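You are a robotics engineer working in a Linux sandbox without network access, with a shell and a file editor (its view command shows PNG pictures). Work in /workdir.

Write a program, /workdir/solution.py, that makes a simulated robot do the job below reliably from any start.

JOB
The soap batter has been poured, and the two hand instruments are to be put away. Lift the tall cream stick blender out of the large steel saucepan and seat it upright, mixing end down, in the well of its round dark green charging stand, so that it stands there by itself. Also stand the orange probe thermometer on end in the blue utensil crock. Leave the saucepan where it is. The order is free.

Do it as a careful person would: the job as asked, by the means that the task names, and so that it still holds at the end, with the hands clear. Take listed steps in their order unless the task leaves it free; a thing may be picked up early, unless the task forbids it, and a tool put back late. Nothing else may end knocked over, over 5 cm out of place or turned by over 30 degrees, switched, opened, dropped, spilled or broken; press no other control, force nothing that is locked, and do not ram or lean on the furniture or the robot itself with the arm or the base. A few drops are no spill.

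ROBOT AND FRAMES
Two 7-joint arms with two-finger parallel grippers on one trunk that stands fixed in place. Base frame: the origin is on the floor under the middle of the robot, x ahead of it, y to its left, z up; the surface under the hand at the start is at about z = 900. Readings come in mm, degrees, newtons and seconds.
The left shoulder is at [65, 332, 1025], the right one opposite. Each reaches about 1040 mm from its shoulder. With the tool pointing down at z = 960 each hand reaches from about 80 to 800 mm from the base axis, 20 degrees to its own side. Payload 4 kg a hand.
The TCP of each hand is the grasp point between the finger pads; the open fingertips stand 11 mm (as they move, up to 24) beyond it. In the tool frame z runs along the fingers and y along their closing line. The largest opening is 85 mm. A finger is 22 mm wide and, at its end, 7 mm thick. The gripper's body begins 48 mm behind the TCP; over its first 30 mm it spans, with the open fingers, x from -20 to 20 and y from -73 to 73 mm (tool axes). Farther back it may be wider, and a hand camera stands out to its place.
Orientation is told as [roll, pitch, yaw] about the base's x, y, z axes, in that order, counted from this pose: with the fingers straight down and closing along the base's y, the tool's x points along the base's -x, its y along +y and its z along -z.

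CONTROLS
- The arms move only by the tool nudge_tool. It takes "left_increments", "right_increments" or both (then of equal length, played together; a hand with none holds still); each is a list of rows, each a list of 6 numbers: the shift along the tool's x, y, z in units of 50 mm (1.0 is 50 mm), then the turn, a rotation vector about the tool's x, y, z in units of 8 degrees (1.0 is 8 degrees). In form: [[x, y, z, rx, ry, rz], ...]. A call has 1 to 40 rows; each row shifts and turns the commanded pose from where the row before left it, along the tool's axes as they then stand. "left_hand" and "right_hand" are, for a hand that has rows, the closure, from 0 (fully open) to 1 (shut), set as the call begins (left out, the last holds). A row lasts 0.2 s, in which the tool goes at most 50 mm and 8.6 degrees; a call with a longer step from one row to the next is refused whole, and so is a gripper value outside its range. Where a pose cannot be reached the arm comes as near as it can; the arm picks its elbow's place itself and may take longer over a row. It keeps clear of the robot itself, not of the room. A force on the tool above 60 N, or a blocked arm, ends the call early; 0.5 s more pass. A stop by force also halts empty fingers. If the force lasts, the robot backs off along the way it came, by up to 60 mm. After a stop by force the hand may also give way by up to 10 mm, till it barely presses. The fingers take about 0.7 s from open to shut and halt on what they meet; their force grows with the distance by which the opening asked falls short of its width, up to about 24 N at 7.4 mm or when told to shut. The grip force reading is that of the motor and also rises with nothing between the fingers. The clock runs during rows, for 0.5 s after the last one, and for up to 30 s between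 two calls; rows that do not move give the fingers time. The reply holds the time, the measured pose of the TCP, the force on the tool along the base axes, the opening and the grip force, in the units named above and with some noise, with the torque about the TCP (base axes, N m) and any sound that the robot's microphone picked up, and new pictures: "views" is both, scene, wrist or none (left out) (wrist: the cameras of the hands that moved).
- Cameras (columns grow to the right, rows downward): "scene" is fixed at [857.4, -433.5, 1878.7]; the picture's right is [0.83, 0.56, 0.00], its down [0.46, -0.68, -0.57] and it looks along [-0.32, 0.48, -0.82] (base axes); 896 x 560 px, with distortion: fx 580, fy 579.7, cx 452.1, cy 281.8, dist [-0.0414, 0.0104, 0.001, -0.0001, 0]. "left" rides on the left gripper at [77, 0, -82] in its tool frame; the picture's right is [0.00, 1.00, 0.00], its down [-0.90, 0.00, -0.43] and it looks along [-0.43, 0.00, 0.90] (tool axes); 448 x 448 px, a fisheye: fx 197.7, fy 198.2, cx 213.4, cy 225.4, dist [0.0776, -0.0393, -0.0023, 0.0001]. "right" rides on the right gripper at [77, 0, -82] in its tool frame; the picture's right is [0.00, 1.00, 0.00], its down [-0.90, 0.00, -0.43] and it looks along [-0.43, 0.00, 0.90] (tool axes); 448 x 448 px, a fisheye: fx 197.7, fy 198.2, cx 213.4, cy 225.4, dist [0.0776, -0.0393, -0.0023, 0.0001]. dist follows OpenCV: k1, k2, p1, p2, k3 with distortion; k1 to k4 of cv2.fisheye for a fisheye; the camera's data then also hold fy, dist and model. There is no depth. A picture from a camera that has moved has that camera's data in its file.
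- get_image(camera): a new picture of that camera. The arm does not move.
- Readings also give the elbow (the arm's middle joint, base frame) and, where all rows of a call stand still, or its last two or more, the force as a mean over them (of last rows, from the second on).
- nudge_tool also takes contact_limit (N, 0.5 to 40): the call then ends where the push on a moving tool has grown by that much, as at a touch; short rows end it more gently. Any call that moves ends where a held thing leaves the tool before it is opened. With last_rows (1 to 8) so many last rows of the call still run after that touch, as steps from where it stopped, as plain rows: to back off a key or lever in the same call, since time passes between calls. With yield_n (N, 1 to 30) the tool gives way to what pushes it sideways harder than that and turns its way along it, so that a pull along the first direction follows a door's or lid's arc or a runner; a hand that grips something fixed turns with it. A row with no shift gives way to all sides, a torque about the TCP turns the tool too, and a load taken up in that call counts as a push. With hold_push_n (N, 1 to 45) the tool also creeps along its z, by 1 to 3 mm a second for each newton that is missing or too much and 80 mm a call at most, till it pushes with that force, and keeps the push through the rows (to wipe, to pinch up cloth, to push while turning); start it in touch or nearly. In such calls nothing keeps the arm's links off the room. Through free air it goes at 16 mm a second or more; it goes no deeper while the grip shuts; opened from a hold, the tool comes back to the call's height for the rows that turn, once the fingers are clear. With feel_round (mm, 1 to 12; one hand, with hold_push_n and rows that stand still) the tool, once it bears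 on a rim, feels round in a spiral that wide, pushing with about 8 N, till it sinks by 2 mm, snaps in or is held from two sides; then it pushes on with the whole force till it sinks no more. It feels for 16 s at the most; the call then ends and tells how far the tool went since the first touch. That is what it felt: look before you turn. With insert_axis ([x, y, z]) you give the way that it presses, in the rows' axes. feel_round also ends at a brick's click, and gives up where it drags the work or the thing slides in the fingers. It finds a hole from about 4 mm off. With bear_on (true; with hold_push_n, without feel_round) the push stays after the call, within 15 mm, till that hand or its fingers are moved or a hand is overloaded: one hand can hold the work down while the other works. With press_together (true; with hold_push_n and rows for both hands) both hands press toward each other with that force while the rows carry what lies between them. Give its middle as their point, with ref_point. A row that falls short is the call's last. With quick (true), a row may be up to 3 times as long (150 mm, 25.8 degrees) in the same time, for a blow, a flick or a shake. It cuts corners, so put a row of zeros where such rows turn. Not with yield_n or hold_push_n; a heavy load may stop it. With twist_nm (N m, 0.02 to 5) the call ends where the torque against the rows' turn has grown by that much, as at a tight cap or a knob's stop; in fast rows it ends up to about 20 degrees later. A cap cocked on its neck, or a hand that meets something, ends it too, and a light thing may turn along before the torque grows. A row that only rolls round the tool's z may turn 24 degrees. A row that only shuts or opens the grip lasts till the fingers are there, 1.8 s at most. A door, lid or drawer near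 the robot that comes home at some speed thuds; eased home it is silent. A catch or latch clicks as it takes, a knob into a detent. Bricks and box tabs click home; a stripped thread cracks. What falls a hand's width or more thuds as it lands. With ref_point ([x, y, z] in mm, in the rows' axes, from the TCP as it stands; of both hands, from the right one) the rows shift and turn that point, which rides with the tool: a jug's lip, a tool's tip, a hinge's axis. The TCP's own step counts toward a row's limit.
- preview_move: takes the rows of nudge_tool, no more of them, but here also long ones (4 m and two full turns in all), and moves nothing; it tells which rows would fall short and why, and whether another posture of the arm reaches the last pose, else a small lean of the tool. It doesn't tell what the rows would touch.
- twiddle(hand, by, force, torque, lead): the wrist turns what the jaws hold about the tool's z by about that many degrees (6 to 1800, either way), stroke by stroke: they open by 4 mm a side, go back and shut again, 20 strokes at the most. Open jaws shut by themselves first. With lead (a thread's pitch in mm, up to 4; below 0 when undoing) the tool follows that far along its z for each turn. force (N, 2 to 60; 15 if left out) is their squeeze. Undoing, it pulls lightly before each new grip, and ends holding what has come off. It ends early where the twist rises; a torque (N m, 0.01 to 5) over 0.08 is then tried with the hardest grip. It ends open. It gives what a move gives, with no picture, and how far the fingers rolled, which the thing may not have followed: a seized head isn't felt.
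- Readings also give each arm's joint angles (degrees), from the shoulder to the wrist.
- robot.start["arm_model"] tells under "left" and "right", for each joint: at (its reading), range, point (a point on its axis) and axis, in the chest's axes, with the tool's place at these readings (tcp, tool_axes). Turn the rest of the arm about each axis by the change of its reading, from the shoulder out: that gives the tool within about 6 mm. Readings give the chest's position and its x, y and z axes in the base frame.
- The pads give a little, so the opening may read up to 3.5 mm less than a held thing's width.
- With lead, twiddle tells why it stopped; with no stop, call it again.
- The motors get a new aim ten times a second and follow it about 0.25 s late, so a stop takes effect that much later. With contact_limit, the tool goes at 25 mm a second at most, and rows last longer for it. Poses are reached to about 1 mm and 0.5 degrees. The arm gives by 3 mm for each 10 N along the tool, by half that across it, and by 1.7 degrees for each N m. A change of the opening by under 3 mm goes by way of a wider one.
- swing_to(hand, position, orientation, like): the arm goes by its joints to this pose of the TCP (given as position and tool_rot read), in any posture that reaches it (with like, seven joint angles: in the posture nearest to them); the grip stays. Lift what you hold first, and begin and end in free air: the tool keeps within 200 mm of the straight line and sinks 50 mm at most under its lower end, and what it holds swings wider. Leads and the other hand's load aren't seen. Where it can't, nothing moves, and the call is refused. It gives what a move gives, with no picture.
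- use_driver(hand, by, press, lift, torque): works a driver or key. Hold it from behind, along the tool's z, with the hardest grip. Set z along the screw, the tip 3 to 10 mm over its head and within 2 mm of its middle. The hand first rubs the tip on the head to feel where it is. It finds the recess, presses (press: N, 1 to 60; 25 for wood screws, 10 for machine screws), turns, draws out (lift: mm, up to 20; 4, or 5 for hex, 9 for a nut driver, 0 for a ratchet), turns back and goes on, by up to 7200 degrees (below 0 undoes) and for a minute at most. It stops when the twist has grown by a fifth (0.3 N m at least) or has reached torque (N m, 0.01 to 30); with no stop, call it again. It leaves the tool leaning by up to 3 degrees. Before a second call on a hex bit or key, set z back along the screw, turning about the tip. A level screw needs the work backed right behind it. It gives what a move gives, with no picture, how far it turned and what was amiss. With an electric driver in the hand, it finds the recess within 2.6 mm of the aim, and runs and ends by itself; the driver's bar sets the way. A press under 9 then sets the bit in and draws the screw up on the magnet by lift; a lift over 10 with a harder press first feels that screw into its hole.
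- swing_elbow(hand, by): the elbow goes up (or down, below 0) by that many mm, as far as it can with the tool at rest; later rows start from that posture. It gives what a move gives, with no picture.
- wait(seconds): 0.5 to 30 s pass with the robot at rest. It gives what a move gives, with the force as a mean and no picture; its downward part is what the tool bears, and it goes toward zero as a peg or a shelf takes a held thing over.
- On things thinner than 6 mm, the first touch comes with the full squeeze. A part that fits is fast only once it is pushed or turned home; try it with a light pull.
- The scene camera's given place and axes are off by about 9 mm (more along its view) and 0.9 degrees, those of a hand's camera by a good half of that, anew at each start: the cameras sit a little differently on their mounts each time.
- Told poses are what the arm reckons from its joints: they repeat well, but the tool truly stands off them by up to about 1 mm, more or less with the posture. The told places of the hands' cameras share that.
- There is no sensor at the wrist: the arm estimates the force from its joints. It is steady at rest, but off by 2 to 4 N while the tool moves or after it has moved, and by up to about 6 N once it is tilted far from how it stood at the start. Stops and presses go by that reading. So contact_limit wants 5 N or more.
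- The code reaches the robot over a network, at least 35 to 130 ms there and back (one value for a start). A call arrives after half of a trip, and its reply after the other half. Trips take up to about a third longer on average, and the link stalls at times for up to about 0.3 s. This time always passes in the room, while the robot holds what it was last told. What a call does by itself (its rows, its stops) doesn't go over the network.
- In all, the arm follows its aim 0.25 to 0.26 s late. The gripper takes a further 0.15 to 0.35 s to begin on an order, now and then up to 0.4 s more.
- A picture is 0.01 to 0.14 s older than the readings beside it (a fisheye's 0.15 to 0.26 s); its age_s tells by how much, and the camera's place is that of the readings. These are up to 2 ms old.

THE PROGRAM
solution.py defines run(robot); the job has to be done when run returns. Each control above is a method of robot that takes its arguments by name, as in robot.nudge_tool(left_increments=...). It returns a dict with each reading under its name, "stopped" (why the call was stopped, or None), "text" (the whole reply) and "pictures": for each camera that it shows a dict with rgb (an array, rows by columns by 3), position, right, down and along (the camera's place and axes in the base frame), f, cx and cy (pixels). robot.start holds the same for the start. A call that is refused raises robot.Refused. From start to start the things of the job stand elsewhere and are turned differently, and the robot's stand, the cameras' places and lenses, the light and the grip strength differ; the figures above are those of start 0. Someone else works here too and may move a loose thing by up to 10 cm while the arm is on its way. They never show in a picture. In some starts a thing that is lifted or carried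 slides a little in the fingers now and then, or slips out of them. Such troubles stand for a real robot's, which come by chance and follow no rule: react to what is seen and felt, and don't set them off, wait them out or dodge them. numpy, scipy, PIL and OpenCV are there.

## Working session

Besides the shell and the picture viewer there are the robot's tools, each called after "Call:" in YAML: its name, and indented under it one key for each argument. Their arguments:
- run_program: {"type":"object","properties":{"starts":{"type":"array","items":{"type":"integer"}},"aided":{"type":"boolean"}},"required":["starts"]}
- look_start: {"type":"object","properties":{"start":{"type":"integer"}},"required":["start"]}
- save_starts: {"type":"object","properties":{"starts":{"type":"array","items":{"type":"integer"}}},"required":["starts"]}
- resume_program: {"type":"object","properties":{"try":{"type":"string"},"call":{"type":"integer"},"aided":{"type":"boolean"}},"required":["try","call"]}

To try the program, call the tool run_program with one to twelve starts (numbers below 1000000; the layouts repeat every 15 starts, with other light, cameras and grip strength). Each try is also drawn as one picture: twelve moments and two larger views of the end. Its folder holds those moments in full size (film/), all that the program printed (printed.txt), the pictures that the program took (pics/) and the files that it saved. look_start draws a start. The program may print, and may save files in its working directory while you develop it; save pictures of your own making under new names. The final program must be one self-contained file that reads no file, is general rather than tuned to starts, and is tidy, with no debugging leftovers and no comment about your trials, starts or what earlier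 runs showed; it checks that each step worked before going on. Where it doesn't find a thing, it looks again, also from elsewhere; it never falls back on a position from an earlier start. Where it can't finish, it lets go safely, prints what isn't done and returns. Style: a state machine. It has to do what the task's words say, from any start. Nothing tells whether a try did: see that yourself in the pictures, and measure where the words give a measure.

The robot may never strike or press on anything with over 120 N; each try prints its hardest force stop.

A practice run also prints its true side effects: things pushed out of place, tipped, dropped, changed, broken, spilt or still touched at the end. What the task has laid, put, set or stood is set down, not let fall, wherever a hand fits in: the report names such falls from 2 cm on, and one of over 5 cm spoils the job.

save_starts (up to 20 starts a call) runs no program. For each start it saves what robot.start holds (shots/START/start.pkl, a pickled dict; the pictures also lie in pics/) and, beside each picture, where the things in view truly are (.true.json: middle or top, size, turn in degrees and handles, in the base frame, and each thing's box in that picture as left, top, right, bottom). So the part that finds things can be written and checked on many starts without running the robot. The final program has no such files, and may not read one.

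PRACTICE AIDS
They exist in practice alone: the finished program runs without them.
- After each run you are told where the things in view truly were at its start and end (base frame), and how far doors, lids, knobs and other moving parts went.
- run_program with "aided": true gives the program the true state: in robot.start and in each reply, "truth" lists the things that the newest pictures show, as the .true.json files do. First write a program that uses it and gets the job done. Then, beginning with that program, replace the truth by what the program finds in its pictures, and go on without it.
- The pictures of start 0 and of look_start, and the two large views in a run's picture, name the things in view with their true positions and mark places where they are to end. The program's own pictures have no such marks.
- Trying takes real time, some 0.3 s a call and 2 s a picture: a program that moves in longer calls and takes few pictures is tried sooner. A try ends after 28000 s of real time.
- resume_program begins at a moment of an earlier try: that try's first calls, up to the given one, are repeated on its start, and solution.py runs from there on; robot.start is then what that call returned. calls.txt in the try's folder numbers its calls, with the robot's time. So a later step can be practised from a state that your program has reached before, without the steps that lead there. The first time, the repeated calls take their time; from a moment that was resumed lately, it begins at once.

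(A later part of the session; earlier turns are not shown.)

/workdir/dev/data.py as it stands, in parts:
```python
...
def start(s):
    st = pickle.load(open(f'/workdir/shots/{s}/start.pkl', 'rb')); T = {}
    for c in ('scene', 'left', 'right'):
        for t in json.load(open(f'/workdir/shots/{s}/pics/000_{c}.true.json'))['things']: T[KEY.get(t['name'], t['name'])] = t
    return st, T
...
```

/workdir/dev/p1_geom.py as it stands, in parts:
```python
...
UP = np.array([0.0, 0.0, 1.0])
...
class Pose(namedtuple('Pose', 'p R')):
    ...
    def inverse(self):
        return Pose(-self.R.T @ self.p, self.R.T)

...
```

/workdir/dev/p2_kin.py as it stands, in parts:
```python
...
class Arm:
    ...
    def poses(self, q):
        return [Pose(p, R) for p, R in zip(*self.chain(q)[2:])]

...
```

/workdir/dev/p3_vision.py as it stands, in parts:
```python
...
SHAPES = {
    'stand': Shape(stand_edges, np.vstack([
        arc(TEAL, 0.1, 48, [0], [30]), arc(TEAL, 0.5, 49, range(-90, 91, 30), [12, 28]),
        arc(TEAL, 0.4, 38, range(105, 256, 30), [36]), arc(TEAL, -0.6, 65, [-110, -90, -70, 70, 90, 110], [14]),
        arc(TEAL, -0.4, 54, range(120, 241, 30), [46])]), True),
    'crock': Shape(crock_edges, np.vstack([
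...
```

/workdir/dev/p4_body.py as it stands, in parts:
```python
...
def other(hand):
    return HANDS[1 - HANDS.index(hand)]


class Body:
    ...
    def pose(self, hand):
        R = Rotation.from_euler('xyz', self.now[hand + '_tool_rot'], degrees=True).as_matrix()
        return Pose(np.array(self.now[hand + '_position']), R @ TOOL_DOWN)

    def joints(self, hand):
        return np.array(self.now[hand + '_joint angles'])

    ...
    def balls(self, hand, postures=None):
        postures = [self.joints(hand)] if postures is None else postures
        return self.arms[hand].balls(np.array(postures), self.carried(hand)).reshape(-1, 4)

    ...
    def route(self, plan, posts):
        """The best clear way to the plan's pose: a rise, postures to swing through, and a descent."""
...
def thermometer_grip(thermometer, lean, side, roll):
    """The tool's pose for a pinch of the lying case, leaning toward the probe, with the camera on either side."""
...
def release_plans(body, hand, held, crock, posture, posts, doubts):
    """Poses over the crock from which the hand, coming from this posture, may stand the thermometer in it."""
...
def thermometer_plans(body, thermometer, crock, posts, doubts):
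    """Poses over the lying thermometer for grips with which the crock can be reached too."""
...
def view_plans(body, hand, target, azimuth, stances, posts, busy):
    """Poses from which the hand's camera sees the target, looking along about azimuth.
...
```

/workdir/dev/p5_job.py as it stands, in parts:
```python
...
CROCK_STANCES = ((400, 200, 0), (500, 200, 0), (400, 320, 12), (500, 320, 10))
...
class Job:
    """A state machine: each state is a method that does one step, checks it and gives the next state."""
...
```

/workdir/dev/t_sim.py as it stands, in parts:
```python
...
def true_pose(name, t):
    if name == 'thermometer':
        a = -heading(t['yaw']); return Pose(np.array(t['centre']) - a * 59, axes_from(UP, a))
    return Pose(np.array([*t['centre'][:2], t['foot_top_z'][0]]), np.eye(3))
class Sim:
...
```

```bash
s=open('p1_geom.py').read()
a=s.index('# Sizes in mm.'); b=s.index('# ---------------------------------------------------------------- geometry')
s=s[:a]+'''# Sizes in mm.
COUNTER = 900.0
WIDEST = 85.0
CAMERA = np.array([77.0, 0.0, -82.0])
STAND_RADIUS, STAND_HEIGHT, WELL_FLOOR = 56.0, 40.0, 12.0
CROCK_RADIUS, CROCK_HEIGHT, CROCK_FLOOR = 62.0, 160.0, 9.5
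PAN_HEIGHT, PAN_FLOOR = 128.0, 5.0
PAN_REACH, HANDLE_REACH = 135.0, 290.0  # from the blender that stands in it
BLENDER_HEIGHT, BLENDER_GRIP, BLENDER_WIDTH = 361.0, 290.0, 44.0
CASE_LENGTH, CASE_WIDTH, CASE_THICKNESS, PROBE_LENGTH = 94.0, 31.5, 17.0, 118.0

# The thermometer's frame lies in the middle of its case, x toward the probe, z out of its display.
# Those of the round things lie in the middle of their feet, z up. Balls (x, y, z, radius) cover them.
TIP = np.array([CASE_LENGTH / 2 + PROBE_LENGTH, 0, 0])
BALLS = {'thermometer': np.array([(x, 0, 0, 17) for x in (-34, -11, 11, 34)]
                                 + [(x, 0, 0, 3) for x in range(60, 170, 21)], float),
         'blender': np.array([(0, 0, 12, 33)] + [(0, 0, z, 12) for z in range(50, 180, 25)]
                             + [(0, 0, z, 26) for z in range(200, 350, 28)], float)}


'''+s[b:]
open('p1_geom.py','w').write(s)
s=open('p3_vision.py').read()
s=s.replace("BLENDER_BALLS[:4]","BALLS['blender'][:4]")
s=s.replace('''    def hand_over(self''','''    def forget(self, thing):
        self.poses.pop(thing, None)

    def hand_over(self''')
s=s.replace("[50, 50, 4 if thing == 'blender'","[50, 50, 6 if thing == 'blender'")
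open('p3_vision.py','w').write(s)
E
cat > build.sh <<'E'
cd /workdir/dev; cat p1_geom.py p2_kin.py p3_vision.py p4_body.py p5_job.py p6_debug.py > ../solution.py; python3 -m pyflakes ../solution.py 2>/dev/null || python3 -m py_compile ../solution.py
E
sh build.sh
cat > t_sim.py <<'E'
"""Kinematic dry run of the job with perfect knowledge: checks the planners only."""
import sys, time, data, os
args = sys.argv[1:]
exec(open('../solution.py').read())
def true_pose(name, t):
    if name == 'thermometer':
        a = -heading(t['yaw']); return Pose(np.array(t['centre']) - a * 59, axes_from(UP, a))
    return Pose(np.array([*t['centre'][:2], t['foot_top_z'][0]]), np.eye(3))
class Sim:
    class Refused(Exception): pass
    def __init__(s, st): s.start = st; s.now = {k: v for k, v in st.items() if k != 'pictures'}; s.now['stopped'] = None; s.b = Body(s); s.notes = []
    def setq(s, h, q):
        p = s.b.arms[h].poses(np.array([q]))[0]; s.now = dict(s.now, stopped=None)
        s.now[h + '_joint angles'] = list(q); s.now[h + '_position'] = list(p.p)
        with warnings.catch_warnings():
            warnings.simplefilter('ignore'); s.now[h + '_tool_rot'] = list(Rotation.from_matrix(p.R @ TOOL_DOWN).as_euler('xyz', degrees=True))
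        s.b.now = s.now; return s.now
    def wait(s, seconds): return dict(s.now, stopped=None)
    def swing_to(s, hand, position, orientation, like):
        s.now['time'] += np.abs(np.array(like) - s.b.joints(hand)).max() / 20 + 1; s.notes.append(hand[0] + 's')
        goal = Pose(np.array(position), Rotation.from_euler('xyz', orientation, degrees=True).as_matrix() @ TOOL_DOWN)
        return s.setq(hand, s.b.arms[hand].solve([goal], [like], 6)[0][0])
    def nudge_tool(s, contact_limit=None, **k):
        h = 'left' if 'left_increments' in k else 'right'; rows = np.array(k[h + '_increments']); s.now['time'] += len(rows) * .2 + .5
        if h + '_hand' in k:
            o = 85 * (1 - k[h + '_hand']); s.now = dict(s.now); s.now[h + '_opening'] = o or (32 if s.job.task == 'thermometer' else 43); s.b.now = s.now; return s.now
        p = s.b.pose(h); q = s.b.joints(h); t = s.job.task
        for r in rows:
            p = p.stepped(r * [50, 50, 50, 8, 8, 8]); q = s.b.arms[h].solve([p], [q], 5)[0][0]
            if contact_limit in (6, 8) and (p @ s.job.world.poses[t]).at(TIP if t == 'thermometer' else [0, 0, 0])[2] < (910 if t == 'thermometer' else 913):
                return dict(s.setq(h, q), stopped='touch')
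        return s.setq(h, q)
def trial(st, P, tag):
    sim = Sim(st); job = sim.job = Job(sim); w = job.world; w.poses.update(P); job.pan = P['blender'].p; out = []
    job.look = lambda *c: {t: {'scene'} for t in SHAPES}
    job.is_in_crock = lambda v: 'thermometer' not in w.poses
    def tr(j, state):
        if state.__name__ in ('grip_thermometer', 'stand_thermometer'): out.append('%s%s %.1f' % (j.plan.hand[0], j.plan.style, j.plan.cost))
        if state.__name__ == 'grip_blender': out.append('%s %.1f' % (j.plan.hand[0], j.plan.cost))
        if state.__name__ in ('grip_thermometer', 'grip_blender'): o = other(j.plan.hand); out.append('W%s%.0f' % (j.body.pose(o).p.astype(int), bearing(j.body.pose(o).R[:, 2])))
    globals().update(TRACE=tr, NOTE=lambda *a: None); t0 = time.time(); job.run()
    print(tag, 'OK' if len(job.done) == 2 else 'FAIL', list(job.tries.values()), 't=%.0f cpu=%.0f' % (sim.now['time'], time.time() - t0), *out[:6], len(sim.notes), flush=True)
for a in args:
    s, _, seed = a.partition('+'); st, T = data.start(int(s)); P = {n: true_pose(n, T[n]) for n in SHAPES}
    if seed:
        rng = np.random.default_rng([int(s), int(seed)])
        while True:
            n = rng.choice(['thermometer', 'thermometer', 'crock', 'stand', 'blender']); Q = dict(P); d = 100 * heading(rng.uniform(0, 360))
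            Q[n] = Pose(P[n].p + d, turn(UP, rng.uniform(-25, 25)) @ P[n].R)
            ps = [(*Q['crock'].p[:2], 62, 1060), (*Q['stand'].p[:2], 56, 940), (*Q['blender'].p[:2], 125, 1026)]
            if gap(balls_at(Q['thermometer'], BALLS['thermometer']), ps) > 15 and all(np.hypot(x[0] - y[0], x[1] - y[1]) > x[2] + y[2] + 15 for x, y in itertools.combinations(ps, 2)) and Q[n].p[0] > P['stand'].p[0] - 290: break
        P = Q; a += ' %s%s' % (n[:2], d[:2].astype(int))
    trial(st, P, a)
E
(python3 t_sim.py 0 1 2 3 4 5 6 7 > /tmp/a.txt 2>&1 & python3 t_sim.py 8 9 10 11 12 13 14 > /tmp/b.txt 2>&1; wait; cat /tmp/a.txt /tmp/b.txt | cut -c1-220)
```

```text
reach_thermometer: there is no clear way for the arm
reach_thermometer: there is no clear way for the arm
reach_thermometer: there is no clear way for the arm
reach_thermometer: there is no clear way for the arm
reach_thermometer: there is no clear way for the arm
reach_thermometer: there is no clear way for the arm
reach_thermometer: there is no clear way for the arm
reach_thermometer: there is no clear way for the arm
Not done: the thermometer is not standing in the crock
0 FAIL [8, 1] t=38 cpu=17 l 0.2 W[ 604 -280 1107]72 3
lift_thermometer: the right hand did not get to its goal (out of reach)
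recover: the right hand did not get to its goal (out of reach)
carry_thermometer: there is no clear way for the arm
carry_thermometer: there is no clear way for the arm
carry_thermometer: there is no clear way for the arm
carry_thermometer: there is no clear way for the arm
carry_thermometer: there is no clear way for the arm
carry_thermometer: there is no clear way for the arm
carry_thermometer: there is no clear way for the arm
put_back: there is no clear way to carry it
reach_blender: there is no clear way for the arm
reach_blender: there is no clear way for the arm
reach_blender: there is no clear way for the arm
reach_blender: there is no clear way for the arm
reach_blender: there is no clear way for the arm
reach_blender: there is no clear way for the arm
reach_blender: there is no clear way for the arm
reach_blender: there is no clear way for the arm
Not done: the blender is not seated in its stand
1 FAIL [10, 8] t=39 cpu=19 r(0, 1, 0) 4.9 W[ 311  230 1287]-45 4
2 OK [1, 1] t=96 cpu=6 r(10, -1, 0) 2.1 W[ 534  268 1182]-60 r(20, -4.5) 1.5 l 0.5 W[ 529 -340 1107]51 11
3 OK [1, 1] t=92 cpu=5 r(30, 1, 0) 3.3 W[ 480  314 1182]-60 r(0, 4.5) 1.2 r 0.6 W[ 372   31 1179]-25 12
4 OK [1, 1] t=93 cpu=5 r(0, -1, 0) 3.9 W[ 584  378 1183]-60 r(40, -4.5) 1.3 l 0.2 W[ 549 -254 1107]57 11
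reach_thermometer: there is no clear way for the arm
reach_thermometer: there is no clear way for the arm
reach_thermometer: there is no clear way for the arm
reach_thermometer: there is no clear way for the arm
reach_thermometer: there is no clear way for the arm
reach_thermometer: there is no clear way for the arm
reach_thermometer: there is no clear way for the arm
reach_thermometer: there is no clear way for the arm
Not done: the thermometer is not standing in the crock
5 FAIL [8, 1] t=37 cpu=18 l 0.2 W[ 527 -311 1179]54 3
6 OK [1, 1] t=92 cpu=6 r(30, 1, 0) 3.4 W[ 474  347 1183]-60 r(0, 4.5) 1.3 l 0.6 W[ 526 -339 1179]67 10
7 OK [1, 1] t=104 cpu=4 r(30, 1, 0) 3.4 W[ 346  376 1182]-60 r(100, 4.5) 1.0 l 0.2 W[ 528 -339 1107]51 13
8 OK [1, 1] t=97 cpu=6 r(10, 1, 0) 4.2 W[ 469  228 1182]-75 r(80, -4.5) 1.9 l 0.4 W[ 574 -359 1179]53 12
reach_thermometer: there is no clear way for the arm
reach_thermometer: there is no clear way for the arm
reach_thermometer: there is no clear way for the arm
reach_thermometer: there is no clear way for the arm
reach_thermometer: there is no clear way for the arm
reach_thermometer: there is no clear way for the arm
reach_thermometer: there is no clear way for the arm
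reach_thermometer: there is no clear way for the arm
Not done: the thermometer is not standing in the crock
9 FAIL [8, 1] t=37 cpu=18 l 0.2 W[ 584 -317 1179]56 3
10 OK [1, 1] t=83 cpu=6 r(20, -1, 0) 2.6 W[ 414  384 1182]-60 r(40, 4.5) 0.8 l 0.2 W[ 549 -254 1107]57 10
11 OK [1, 1] t=95 cpu=6 r(0, -1, 0) 2.6 W[ 594  316 1183]-60 r(40, -4.5) 1.3 l 0.2 W[ 538 -296 1107]54 10
reach_thermometer: there is no clear way for the arm
reach_thermometer: there is no clear way for the arm
reach_thermometer: there is no clear way for the arm
reach_thermometer: there is no clear way for the arm
reach_thermometer: there is no clear way for the arm
reach_thermometer: there is no clear way for the arm
reach_thermometer: there is no clear way for the arm
reach_thermometer: there is no clear way for the arm
Not done: the thermometer is not standing in the crock
12 FAIL [8, 1] t=38 cpu=23 l 0.2 W[ 569 -432 1107]48 3
13 OK [1, 1] t=93 cpu=6 r(30, 1, 0) 2.0 W[ 236  233 1287]-45 r(340, 4.5) 1.3 l 0.2 W[ 575 -360 1179]54 10
14 OK [1, 1] t=82 cpu=6 r(0, -1, 0) 2.2 W[ 380  472 1183]-45 r(40, -4.5) 1.4 l 0.5 W[ 538 -296 1107]54 8
```

```bash
cd /workdir/dev; cat > t_dbg.py <<'E'
import sys
A = sys.argv[1:]; sys.argv = sys.argv[:1]
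exec(open('t_sim.py').read())
for s in map(int, A):
    st, T = data.start(s); P = {n: true_pose(n, T[n]) for n in SHAPES}
    sim = Sim(st); job = sim.job = Job(sim); job.world.poses.update(P); job.pan = P['blender'].p; body = job.body
    posts, doubts = job.posts(), job.doubts()
    plans = thermometer_plans(body, P['thermometer'], P['crock'], posts, doubts); p = plans[0]; idle = other(p.hand)
    held = thermometer_grip(P['thermometer'], *p.style).inverse() @ P['thermometer']
    rel = release_plans(body, p.hand, held, P['crock'], p.posture, posts, doubts)
    busy = body.balls(p.hand, [body.joints(p.hand), p.posture] + [r.posture for r in rel[:2]])
    v = view_plans(body, idle, P['crock'].p + 160 * UP, -60 if idle == 'left' else 60, CROCK_STANCES, posts, busy)
    print(s, p.hand, p.style, 'q', p.posture, 'rel', rel[0].style, rel[0].posture, len(v))
    for w in v[:4]: print('   ', round(w.cost, 1), w.pose.p, w.posture, body.route(w, posts) is not None)
E
python3 t_dbg.py 0 1 5 9 12 13
```

```text
0 right (10, -1, 0) q [ 4.1 36.  -0.2 62.9 -1.  91.  -6.2] rel (100, -4.5) [  8.   24.3  -0.3  84.9 -84.1  89.9 109.3] 0
1 right (0, 1, 0) q [ -0.3  48.7  -0.   38.3   0.   93.1 140.3] rel (80, -4.5) [ -4.6  22.2   1.2  99.4  83.6 -89.  121.8] 14
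    5.6 [ 311.6  230.4 1287.6] [-49.7 -28.1  10.5 126.  -71.  101.1 101.1] True
    5.7 [ 466.7  300.2 1183. ] [-44.4  27.8  -6.7 105.6 -71.3 104.8 135. ] True
    5.9 [ 390.   268.4 1183. ] [-52.   11.8  -2.4 132.1 -73.7 101.  145.4] True
    6.0 [ 258.2  160.9 1287.6] [120.3 -38.4 -10.6 128.1  71.3  98.4 -91.9] True
5 right (30, 1, 0) q [-20.3  43.6  -0.4  55.4 -30.1  81.2  92.7] rel (20, 4.5) [ 62.5  30.2   0.   46.9  38.9  62.2 132. ] 0
9 right (20, -1, 0) q [  4.1  21.4  -0.1  89.7  10.4  51.  150.6] rel (60, 4.5) [ 47.6  27.5  -4.   60.5 -15.8  27.9  19.5] 0
12 left (40, 1, 0) q [ 73.4  50.2   0.6  48.   39.9  76.  -86.1] rel (280, 4.5) [  36.    24.9   -0.    47.4  -31.    74.  -136.6] 0
13 right (30, 1, 0) q [-24.1  38.7  -0.4  64.7 -30.5  77.3  94.9] rel (340, 4.5) [63.7 19.2  0.1 64.1 55.  88.5 99.2] 7
    6.5 [ 236.6  233.4 1287.6] [-37.3 -37.4  27.2 126.3 -61.  103.2  95. ] True
    6.5 [ 391.7  303.2 1183. ] [-53.7  22.5  -8.2 115.3 -64.2 108.3 140.9] True
    8.1 [ 474.  314. 1183.] [-43.9  37.4 -13.8  88.3 -63.7 112.  127.7] True
    8.6 [ 315.   271.4 1183. ] [-68.4   7.5  -4.  138.1 -60.3 108.2 150.3] True
```

```bash
cd /workdir/dev; wc -l p*.py; cat p1_geom.py p2_kin.py
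```

```text
  141 p1_geom.py
  118 p2_kin.py
  403 p3_vision.py
  312 p4_body.py
  282 p4_body_aided.py
  379 p5_job.py
   19 p6_debug.py
 1654 total
"""Puts the thermometer into the utensil crock and the stick blender into its stand."""
import itertools
import warnings
from collections import namedtuple

import cv2
import numpy as np
from scipy.linalg import block_diag
from scipy.spatial.transform import Rotation

HANDS = ('right', 'left')
UP = np.array([0.0, 0.0, 1.0])
TOOL_DOWN = np.diag([-1.0, 1.0, -1.0])

# Sizes in mm.
COUNTER = 900.0
WIDEST = 85.0
CAMERA = np.array([77.0, 0.0, -82.0])
STAND_RADIUS, STAND_HEIGHT, WELL_FLOOR = 56.0, 40.0, 12.0
CROCK_RADIUS, CROCK_HEIGHT, CROCK_FLOOR = 62.0, 160.0, 9.5
PAN_HEIGHT, PAN_FLOOR = 128.0, 5.0
PAN_REACH, HANDLE_REACH = 135.0, 290.0  # from the blender that stands in it
BLENDER_HEIGHT, BLENDER_GRIP, BLENDER_WIDTH = 361.0, 290.0, 44.0
CASE_LENGTH, CASE_WIDTH, CASE_THICKNESS, PROBE_LENGTH = 94.0, 31.5, 17.0, 118.0

# The thermometer's frame lies in the middle of its case, x toward the probe, z out of its display.
# Those of the round things lie in the middle of their feet, z up. Balls (x, y, z, radius) cover them.
TIP = np.array([CASE_LENGTH / 2 + PROBE_LENGTH, 0, 0])
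BALLS = {'thermometer': np.array([(x, 0, 0, 17) for x in (-34, -11, 11, 34)]
                                 + [(x, 0, 0, 3) for x in range(60, 170, 21)], float),
         'blender': np.array([(0, 0, 12, 33)] + [(0, 0, z, 12) for z in range(50, 180, 25)]
                             + [(0, 0, z, 26) for z in range(200, 350, 28)], float)}


# ---------------------------------------------------------------- geometry

class Pose(namedtuple('Pose', 'p R')):
    """A place p and axes R (as columns) in the base frame."""

    def __matmul__(self, other):
        return Pose(self.p + self.R @ other.p, self.R @ other.R)

    def inverse(self):
        return Pose(-self.R.T @ self.p, self.R.T)

    def at(self, points):
        return self.p + np.asarray(points, float) @ self.R.T

    def shifted(self, by):
        return Pose(self.p + by, self.R)

    def backed(self, mm):
        return self.shifted(-mm * self.R[:, 2])

    def stepped(self, step):
        """Moved by a shift and a rotation vector (degrees) in its own axes."""
        return self @ Pose(step[:3], Rotation.from_rotvec(step[3:], degrees=True).as_matrix())

    def step_to(self, other):
        return np.concatenate([self.R.T @ (other.p - self.p), rotvec(self.R, other.R)])

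    def transfer(self):
        """The matrix that turns a small step of the parent frame into this frame's own step."""
        lever = np.radians(np.cross(np.eye(3), self.p).T)
        return np.block([[self.R.T, self.R.T @ lever], [np.zeros((3, 3)), self.R.T]])

    def spread(self, errors):
        """The covariance of this frame's step if the parent frame's step has these errors."""
        scaled = self.transfer() * errors
        return scaled @ scaled.T


ORIGIN = Pose(np.zeros(3), np.eye(3))


def unit(v):
    v = np.asarray(v, float)
    return v / np.maximum(np.linalg.norm(v, axis=-1, keepdims=True), 1e-9)


def turn(axis, degrees):
    return Rotation.from_rotvec(unit(axis) * np.radians(degrees)).as_matrix()


def heading(degrees):
    return np.array([np.cos(np.radians(degrees)), np.sin(np.radians(degrees)), 0.0])


def bearing(v):
    return float(np.degrees(np.arctan2(v[1], v[0])))


def angle_between(a, b):
    return float(np.degrees(np.arccos(np.clip(unit(a) @ unit(b), -1, 1))))


def axes_from(z, x):
    """Axes with this z, whose x is as near to the given x as can be."""
    z = unit(z)
    x = unit(x - z * np.dot(x, z))
    return np.column_stack([x, np.cross(z, x), z])


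def facing(azimuth, dip):
    """Tool axes that point along azimuth, dip degrees under level, with the camera on top."""
    return axes_from(heading(azimuth), UP) @ turn([0, 1, 0], -dip)


def rotvec(a, b):
    """The turn from axes a to axes b, in degrees about a's axes."""
    return Rotation.from_matrix(a.T @ b).as_rotvec(degrees=True)


def blend(a, b, t):
    step = Rotation.from_rotvec(rotvec(a.R, b.R) * t, degrees=True).as_matrix()
    return Pose(a.p + (b.p - a.p) * t, a.R @ step)


def line(*corners):
    """Closely spaced poses along straight lines through the corners."""
    poses = [corners[0]]
    for a, b in zip(corners, corners[1:]):
        count = int(max(np.linalg.norm(b.p - a.p) / 20, np.linalg.norm(rotvec(a.R, b.R)) / 6)) + 1
        poses += [blend(a, b, (i + 1) / count) for i in range(count)]
    return poses


def rows_along(poses, mm, degrees):
    """Rows for nudge_tool that follow the poses, mm or degrees a row, starting and ending softly."""
    steps = [max(np.linalg.norm(b.p - a.p) / mm, np.linalg.norm(rotvec(a.R, b.R)) / degrees, 1e-6)
             for a, b in zip(poses, poses[1:])]
    marks = np.concatenate([[0], np.cumsum(steps)])
    count = int(marks[-1]) + 3
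    speed = np.minimum(np.minimum(np.arange(count) + 1, count - np.arange(count)) / 3, 1)
    rows, last = [], poses[0]
    for mark in np.cumsum(speed) / speed.sum() * marks[-1]:
        i = min(np.searchsorted(marks, mark, 'right') - 1, len(steps) - 1)
        pose = blend(poses[i], poses[i + 1], (mark - marks[i]) / steps[i])
        rows.append([*map(float, last.R.T @ (pose.p - last.p) / 50), *map(float, rotvec(last.R, pose.R) / 8)])
        last = pose
    return rows


# ---------------------------------------------------------------- arms and the room they need

def hand_balls(opening):
    """Balls (x, y, z, radius) in the tool frame that cover the hand, its camera and the wrist."""
    tip = np.interp(opening, [0, 32, 55, 85], [24, 22.5, 19.5, 11])
    balls = [(0, 0, -z, 41) for z in (115, 160, 205, 250)]
    balls += [(0, 0, -310, 56), (80, 0, -97, 24), (-42, 0, -100, 25), (0, 0, -68, 26)]
    for side in (-1, 1):
        balls += [(0, 20 * side, -68, 21), (60, 25 * side, -155, 25)]
        for x in (-6, 6):
            balls += [(x, side * (opening / 2 + 5), tip - z, 5) for z in (5, 25)]
            balls += [(x, side * ((1 - t) * (opening / 2 + 22) + t * 60), (1 - t) * (tip - 43) - t * 76, 9)
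                      for t in (0, 0.5, 1)]
    return np.array(balls, float)


def balls_at(pose, balls):
    return np.column_stack([pose.at(balls[:, :3]), balls[:, 3]])


def gap(balls, posts, others=None):
    """The least distance of the balls from upright posts (x, y, radius, top) and from other balls."""
    balls = balls.reshape(-1, 4)
    least = np.inf
    for x, y, radius, top in posts:
        out = np.hypot(balls[:, 0] - x, balls[:, 1] - y) - radius
        over = balls[:, 2] - top
        apart = np.hypot(np.maximum(out, 0), np.maximum(over, 0)) + np.minimum(np.maximum(out, over), 0)
        least = min(least, (apart - balls[:, 3]).min())
    if others is not None:
        apart = np.linalg.norm(balls[:, None, :3] - others[:, :3], axis=-1)
        least = min(least, (apart - balls[:, None, 3] - others[:, 3]).min())
    return least


class Arm:
    """The kinematics of one arm. Postures are rows of seven joint angles in degrees."""

    def __init__(self, model, chest):
        self.zero = np.array(model['at'])
        self.low, self.high = np.array(model['range']).T
        self.points = chest.at(model['point'])
        self.axes = unit(np.array(model['axis']) @ chest.R.T)
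        tool = np.array(model['tool_axes'])
        self.tool = chest @ Pose(np.array(model['tcp']), axes_from(tool[2], tool[0]))
        self.shoulder = self.points[1]

    def chain(self, q):
        """For each posture: the joints' points and axes, and the tool's place and axes."""
        R, shift = np.tile(np.eye(3), (len(q), 1, 1)), np.zeros((len(q), 3))
        points, axes = [], []
        for point, axis, angle in zip(self.points, self.axes, np.radians(q - self.zero).T):
            points.append(R @ point + shift)
            axes.append(R @ axis)
            R = R @ Rotation.from_rotvec(np.outer(angle, axis)).as_matrix()
            shift = points[-1] - R @ point
        return np.stack(points, 1), np.stack(axes, 1), R @ self.tool.p + shift, R @ self.tool.R

    def poses(self, q):
        return [Pose(p, R) for p, R in zip(*self.chain(q)[2:])]

    def balls(self, q, carried):
        """For each posture: the balls of the arm's links and those that ride with the tool."""
        points, _, p, R = self.chain(q)
        links = [points[:, a] + (points[:, b] - points[:, a]) * t
                 for a, b in ((1, 3), (3, 5)) for t in (0.25, 0.5, 0.75, 1)]
        centres = np.concatenate([np.stack(links, 1), p[:, None] + carried[:, :3] @ R.transpose(0, 2, 1)], 1)
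        radii = np.concatenate([np.full(len(links), 55.0), carried[:, 3]])
        return np.concatenate([centres, np.tile(radii, (len(q), 1))[..., None]], -1)

    def solve(self, goals, q, rounds, easy=0.0):
        """Leads each posture to its goal; easy draws the elbow into the arm's upright plane."""
        places, turns = np.array([g.p for g in goals]), np.array([g.R for g in goals])
        q = np.array(q, float)
        for i in range(rounds):
            points, axes, p, R = self.chain(q)
            error = np.hstack([(places - p) / 300, Rotation.from_matrix(turns @ R.transpose(0, 2, 1)).as_rotvec()])
            J = np.concatenate([np.cross(axes, p[:, None] - points) / 300, axes], -1)
            pull = np.zeros_like(q)
            if i < rounds - 4:
                pull[:, 2] = -easy * np.radians(q[:, 2])
                pull += 2 * easy * np.radians(np.clip(q, self.low + 20, self.high - 20) - q)
            rest = error - np.einsum('nij,ni->nj', J, pull)
            weights = np.linalg.solve(J.transpose(0, 2, 1) @ J + 2e-3 * np.eye(6), rest[..., None])
            step = np.degrees((J @ weights)[..., 0] + pull)
            step /= np.maximum(np.abs(step).max(1, keepdims=True) / 25, 1)
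            q = np.clip(q + step, self.low, self.high)
        return q, np.linalg.norm(error, axis=1) < 0.01

    def strain(self, q):
        """A cost that grows near the joints' ends and with an elbow or forearm that is turned out."""
        room = np.minimum(q - self.low, self.high - q)
        cost = (np.maximum(22 - room, 0) ** 2).sum(-1) / 100 + (q[..., 2] / 50) ** 2 + (q[..., 4] / 110) ** 2
        cost += np.exp(-(q[..., 5] / 25) ** 2) * (q[..., 4] / 40) ** 2
        return np.where(room.min(-1) < 4, np.inf, cost)

    def postures(self, goals):
        """For each goal the easiest posture that reaches it, and its strain (infinite if there is none)."""
        wrists = [(0, 70, -110), (0, 70, 0), (0, 70, 110), (0, -30, 0), (50, -50, -50), (-50, -50, 50)]
        seeds = []
        for goal in goals:
            swing = bearing(goal.backed(310).p - self.shoulder) * np.sign(self.axes[0, 2])
            seeds += [(swing, 20, 0, 80, *wrist) for wrist in wrists]
        q, reached = self.solve([goal for goal in goals for _ in wrists], seeds, 30, easy=0.3)
        cost = np.where(reached, self.strain(q), np.inf).reshape(len(goals), -1)
        return q.reshape(len(goals), -1, 7)[np.arange(len(goals)), cost.argmin(1)], cost.min(1)

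    def follow(self, q, poses):
        """The postures in which the arm would follow the poses from q, or None if it can't."""
        track = [np.asarray(q, float)]
        for pose in poses[1:]:
            q, reached = self.solve([pose], track[-1:], 4)
            if not reached[0] or np.abs(q[0] - track[-1]).max() > 25:
                return None
            track.append(q[0])
        return np.array(track)
```

```bash
cd /workdir/dev; cat p4_body.py
```

```text
# ---------------------------------------------------------------- moving

CLUTTER = (0.0, 0.0, 5000.0, COUNTER + 65)  # a post for the small things that lie about


class Trouble(Exception):
    """A step did not go as planned."""


def other(hand):
    return HANDS[1 - HANDS.index(hand)]


class Body:
    """The robot's controls, its latest readings, and moves that keep clear of what is known."""

    def __init__(self, robot):
        self.robot = robot
        self.now = robot.start
        chest = Pose(np.array(self.now['chest position']), np.array(self.now['chest axes']).T)
        self.arms = {hand: Arm(self.now['arm_model'][hand], chest) for hand in HANDS}
        self.loads = {}

    def pose(self, hand):
        R = Rotation.from_euler('xyz', self.now[hand + '_tool_rot'], degrees=True).as_matrix()
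        return Pose(np.array(self.now[hand + '_position']), R @ TOOL_DOWN)

    def joints(self, hand):
        return np.array(self.now[hand + '_joint angles'])

    def opening(self, hand):
        return self.now[hand + '_opening']

    def carried(self, hand):
        return np.vstack([hand_balls(self.opening(hand)), self.loads.get(hand, np.zeros((0, 4)))])

    def balls(self, hand, postures=None):
        postures = [self.joints(hand)] if postures is None else postures
        return self.arms[hand].balls(np.array(postures), self.carried(hand)).reshape(-1, 4)

    def rest(self):
        self.now = self.robot.wait(seconds=0.5)

    def set_fingers(self, hand, opening):
        if abs(self.opening(hand) - opening) > 3:
            self.now = self.robot.nudge_tool(**{hand + '_increments': [[0.0] * 6] * 5,
                                                hand + '_hand': float(1 - opening / WIDEST)})

    def play(self, hand, poses, mm=35.0, degrees=7.5, **stops):
        """Follows the poses; gives the reason if the move was stopped."""
        rows = rows_along(poses, mm, degrees)
        for i in range(0, len(rows), 40):
            self.now = self.robot.nudge_tool(**{hand + '_increments': rows[i:i + 40]}, **stops)
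            if self.now['stopped']:
                break
        return self.now['stopped']

    def glide(self, hand, *corners, **options):
        """Goes straight from corner to corner, and checks that the hand got to the last one."""
        self.play(hand, line(self.pose(hand), *corners), **options)
        self.check_arrival(hand, corners[-1])

    def touch_down(self, hand, goal, mm, newtons):
        """Goes slowly toward the goal; tells whether something was touched on the way."""
        return bool(self.play(hand, line(self.pose(hand), goal), mm=mm, contact_limit=newtons))

    def is_at(self, hand, goal):
        step = self.pose(hand).step_to(goal)
        return np.linalg.norm(step[:3]) < 6 and np.linalg.norm(step[3:]) < 3

    def check_arrival(self, hand, goal):
        if self.now['stopped'] or not self.is_at(hand, goal):
            raise Trouble('the %s hand did not get to its goal (%s)' % (hand, self.now['stopped'] or 'out of reach'))

    def swing(self, hand, posture, pose):
        with warnings.catch_warnings():
            warnings.simplefilter('ignore')
            angles = Rotation.from_matrix(pose.R @ TOOL_DOWN).as_euler('xyz', degrees=True)
        self.now = self.robot.swing_to(hand=hand, position=pose.p.tolist(), orientation=angles.tolist(),
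                                       like=posture.tolist())
        self.check_arrival(hand, pose)

    def route(self, plan, posts):
        """The best clear way to the plan's pose: a rise, postures to swing through, and a descent."""
        hand = plan.hand
        arm, carried, others = self.arms[hand], self.carried(hand), self.balls(other(hand))

        def room(postures, posts):
            balls = arm.balls(postures, carried)
            return min(gap(balls, posts), gap(balls[::2], [], others))

        def risers(pose, posture):
            yield 0, posture
            least = min(room(posture[None], posts), 8) - 3
            for rise in (60, 130, 200):
                track = arm.follow(posture, line(pose, pose.shifted(rise * UP)))
                if track is None or room(track, posts) < least:
                    return
                yield rise, track[-1]

        found = []
        ends = itertools.product(risers(self.pose(hand), self.joints(hand)), risers(plan.pose, plan.posture))
        for ((rise, a), (drop, b)), arch in itertools.product(ends, range(4)):
            legs = max(int(np.abs(b - a).max() / 110) + 1, 3 if arch else 1)
            t = np.linspace(0, 1, legs + 1)[:, None]
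            stops = a + (b - a) * t + np.sin(np.pi * t) * arch * np.array([0, -8, 0, -3, 0, 0, 0])
            stops = np.clip(stops, arm.low + 1, arm.high - 1)
            clear = room(np.vstack([np.linspace(*leg, 16) for leg in zip(stops, stops[1:])]), posts + [CLUTTER])
            if clear > 8:
                found.append(((rise + drop) / 30 + arch * 1.5 + max(35 - clear, 0), rise, stops[1:], drop))
        return min(found, key=lambda way: way[0])[1:] if found else None

    def travel(self, plans, posts):
        """Takes a hand through free air to the first of the plans to which there is a way; gives that plan."""
        for plan in plans[:8]:
            hand = plan.hand
            if self.is_at(hand, plan.pose):
                return plan
            way = self.route(plan, posts)
            if way is None:
                continue
            rise, stops, drop = way
            if rise:
                self.glide(hand, self.pose(hand).shifted(rise * UP))
            try:
                for posture, pose in zip(stops, self.arms[hand].poses(stops)[:-1] + [plan.pose.shifted(drop * UP)]):
                    self.swing(hand, posture, pose)
            except self.robot.Refused:
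                continue
            if drop:
                self.glide(hand, plan.pose)
            return plan
        raise Trouble('there is no clear way for the arm')

    def carry(self, hand, goals, posts):
        """Takes the hand up, across and down to the first goal to which there is a way, without tipping it."""
        arm, start, carried, others = self.arms[hand], self.pose(hand), self.carried(hand), self.balls(other(hand))
        for goal in goals[:4]:
            aside, found = np.cross(UP, unit(goal.p - start.p)), []
            for rise, bow in itertools.product((0, 50, 100), (0, 70, -70, 140, -140)):
                top = max(start.p[2], goal.p[2]) + rise
                a, b = (pose.shifted((top - pose.p[2]) * UP) for pose in (start, goal))
                over = [blend(a, b, t).shifted(bow * np.sin(np.pi * t) * aside) for t in np.linspace(0, 1, 9)]
                poses = line(start, *over, goal)
                track = arm.follow(self.joints(hand), poses)
                if track is not None:
                    balls = arm.balls(track, carried)
                    clear = min(gap(balls, posts), gap(balls[::2], [], others))
                    if clear > 5:
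                        found.append((rise / 25 + abs(bow) / 40 + max(35 - clear, 0) / 2 + arm.strain(track).max(), poses))
            if found:
                self.play(hand, min(found, key=lambda way: way[0])[1], mm=25)
                return self.check_arrival(hand, goal)
        raise Trouble('there is no clear way to carry it')


# ---------------------------------------------------------------- choosing poses

# A pose for a hand and the arm's posture there; style tells how the grip that follows is made.
Plan = namedtuple('Plan', 'cost hand pose posture style')

CASE_OPENING, CASE_HOVER = 54.0, 85.0
CROCK_HOVER = CROCK_HEIGHT - CROCK_FLOOR + 35
CROCK_LEAN = 4.5
BLENDER_HOVER = 150.0


def best_first(plans):
    return sorted((plan for plan in plans if np.isfinite(plan.cost)), key=lambda plan: plan.cost)


def effort(a, b):
    return float(np.abs(a - b).sum()) / 300


def crowding(pose, opening, posts, doubts):
    """A cost that grows as the hand comes near the posts, or into the doubts, where something may be."""
    balls = balls_at(pose, hand_balls(opening))
    clear = gap(balls, posts)
    return (max(22 - clear, 0) / 10) ** 2 + 1.5 * ramp(gap(balls, doubts), 0, -30) if clear > 2 else np.inf


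def approaches(arm, hovers, *goals):
    """For each hover pose its posture, and the strain there and at the goals that are reached from it."""
    postures, strain = arm.postures(hovers)
    for poses in goals:
        near, reached = arm.solve(poses, postures, 12)
        strain = strain + np.where(reached, arm.strain(near), np.inf)
    return postures, strain


def thermometer_grip(thermometer, lean, side, roll):
    """The tool's pose for a pinch of the lying case, leaning toward the probe, with the camera on either side."""
    along = unit(thermometer.R[:, 0] * [1, 1, 0])
    R = turn(along, roll) @ turn(np.cross(along, UP), lean) @ axes_from(-UP, side * along)
    fingertips = np.array([(x, y, z) for x in (-11, 11) for y, z in ((-23, 22.5), (23, 22.5), (-34, 19.5), (34, 19.5))])
    p = thermometer.p - 15 * along - 15 * R[:, 2]
    return Pose(np.append(p[:2], COUNTER + 2.5 - (fingertips @ R[2]).min()), R)


def thermometer_release(crock, held, azimuth, lean):
    """The tool's pose when the held thermometer stands on its tip, leaning just short of the crock's rim."""
    R = facing(azimuth, lean) @ np.diag([-1.0, 1.0, -1.0])
    foot = np.sign(lean) * 42 - (CROCK_HEIGHT - CROCK_FLOOR) * np.tan(np.radians(lean))
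    tip = crock.p + CROCK_FLOOR * UP + foot * heading(azimuth)
    return Pose(tip - R @ TIP, R) @ held.inverse()


def release_plans(body, hand, held, crock, posture, posts, doubts):
    """Poses over the crock from which the hand, coming from this posture, may stand the thermometer in it."""
    choices = []
    for style in itertools.product(range(0, 360, 20), (CROCK_LEAN, -CROCK_LEAN)):
        pose = thermometer_release(crock, held, *style)
        cost = crowding(pose, CASE_OPENING, posts, doubts)
        if np.isfinite(cost):
            choices.append((cost, pose, style))
    if not choices:
        return []
    costs, poses, styles = zip(*choices)
    hovers = [pose.shifted(CROCK_HOVER * UP) for pose in poses]
    postures, strains = approaches(body.arms[hand], hovers, poses)
    return best_first(Plan(cost + strain + effort(posture, q), hand, hover, q, style)
                      for cost, strain, hover, q, style in zip(costs, strains, hovers, postures, styles))


def thermometer_plans(body, thermometer, crock, posts, doubts):
    """Poses over the lying thermometer for grips with which the crock can be reached too."""
    plans = []
    for hand, side, lean in itertools.product(HANDS, (-1, 1), range(-20, 41, 10)):
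        styles = [(lean, side, roll) for roll in (0, -10, 10)]
        grips = [thermometer_grip(thermometer, *style) for style in styles]
        if gap(balls_at(grips[0], hand_balls(CASE_OPENING)[:7]), [CLUTTER]) < -35:
            continue
        hovers = [grip.shifted(CASE_HOVER * UP) for grip in grips]
        postures, strains = approaches(body.arms[hand], hovers, grips)
        if np.isinf(strains).all():
            continue
        held = grips[0].inverse() @ thermometer
        releases = release_plans(body, hand, held, crock, postures[strains.argmin()], posts, doubts)
        grazing = max(angle_between(CAMERA - held.p, held.R[:, 2]) - 45, 0) / 20
        for style, grip, hover, posture, strain in zip(styles, grips, hovers, postures, strains):
            cost = strain + crowding(grip, CASE_OPENING, posts, doubts) + (releases[0].cost if releases else np.inf)
            cost += abs(style[2]) / 8 + ((lean - 20) / 25) ** 2 + grazing ** 2
            cost += effort(body.joints(hand), posture) / 2 + 1.5 * (hand == 'left')
            plans.append(Plan(cost, hand, hover, posture, style))
    return best_first(plans)


def blender_hold(dip):
    """The blender's pose in the frame of a tool that grips its waist, dipping by so many degrees."""
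    R = facing(0, dip)
    return Pose(BLENDER_GRIP * UP - 4 * R[:, 2], R).inverse()


def blender_grip(foot, held, azimuth):
    """The tool's pose, pointing along azimuth, when the held blender stands upright at foot."""
    return Pose(foot, turn(UP, azimuth)) @ Pose(held.p, axes_from(held.R[:, 2], UP)).inverse()


def upright_plans(body, hand, foot, held, posts, doubts):
    """Poses a little way back from grips on a blender that stands at foot."""
    straight = bearing(foot - body.arms[hand].shoulder)
    azimuths = [straight + off for off in range(-45, 46, 15)]
    grips = [blender_grip(foot, held, azimuth) for azimuth in azimuths]
    hovers = [grip.backed(BLENDER_HOVER).shifted(60 * UP) for grip in grips]
    postures, strains = approaches(body.arms[hand], hovers, grips, [grip.shifted(170 * UP) for grip in grips])
    return best_first(Plan(strain + max(crowding(pose, WIDEST, posts, doubts) for pose in (grip, grip.backed(110), hover)),
                           hand, hover, posture, (held, azimuth))
                      for strain, grip, hover, posture, azimuth in zip(strains, grips, hovers, postures, azimuths))


def blender_plans(body, blender, seat, posts, doubts):
    """Poses before the blender for grips with which it can be seated too, each with the plan at the seat."""
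    pairs = []
    for hand, dip in itertools.product(HANDS, (4, 14)):
        seats = upright_plans(body, hand, seat, blender_hold(dip), posts, doubts)
        if seats:
            pairs += [(plan._replace(cost=plan.cost + seats[0].cost + dip / 30), seats[0])
                      for plan in upright_plans(body, hand, blender, blender_hold(dip), posts, doubts)]
    return sorted(pairs, key=lambda pair: pair[0].cost)


def viewpoint(eye, azimuth, dip):
    R = facing(azimuth, dip)
    return Pose(eye - R @ CAMERA, R)


def view_plans(body, hand, target, azimuth, stances, posts, busy):
    """Poses from which the hand's camera sees the target, looking along about azimuth.

    A stance is the camera's distance, its height over the target and the tool's dip; busy are the
    balls where the other arm will be.
    """
    screens = [post for post in posts if np.hypot(*(target[:2] - post[:2])) > 20]
    choices = []
    for off, (reach, height, dip) in itertools.product(range(-60, 61, 15), stances):
        eye = target - reach * heading(azimuth + off) + height * UP
        pose = viewpoint(eye, azimuth + off, dip)
        if gap(balls_at(pose, hand_balls(WIDEST)), posts + [CLUTTER]) > 40:
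            hidden = -gap(np.column_stack([np.linspace(target, eye, 20), np.full(20, 40.0)]), screens, busy)
            choices.append(((off / 35) ** 2 + reach / 200 + height / 300 + max(hidden, 0) / 12, pose))
    if not choices:
        return []
    postures, strains = body.arms[hand].postures([pose for _, pose in choices])
    plans = []
    for (cost, pose), posture, strain in zip(choices, postures, strains):
        clear = gap(body.balls(hand, [posture]), [], busy)
        cost += strain + effort(body.joints(hand), posture) + (max(170 - clear, 0) / 30) ** 2
        plans.append(Plan(cost if clear > 50 else np.inf, hand, pose, posture, None))
    return best_first(plans)
```

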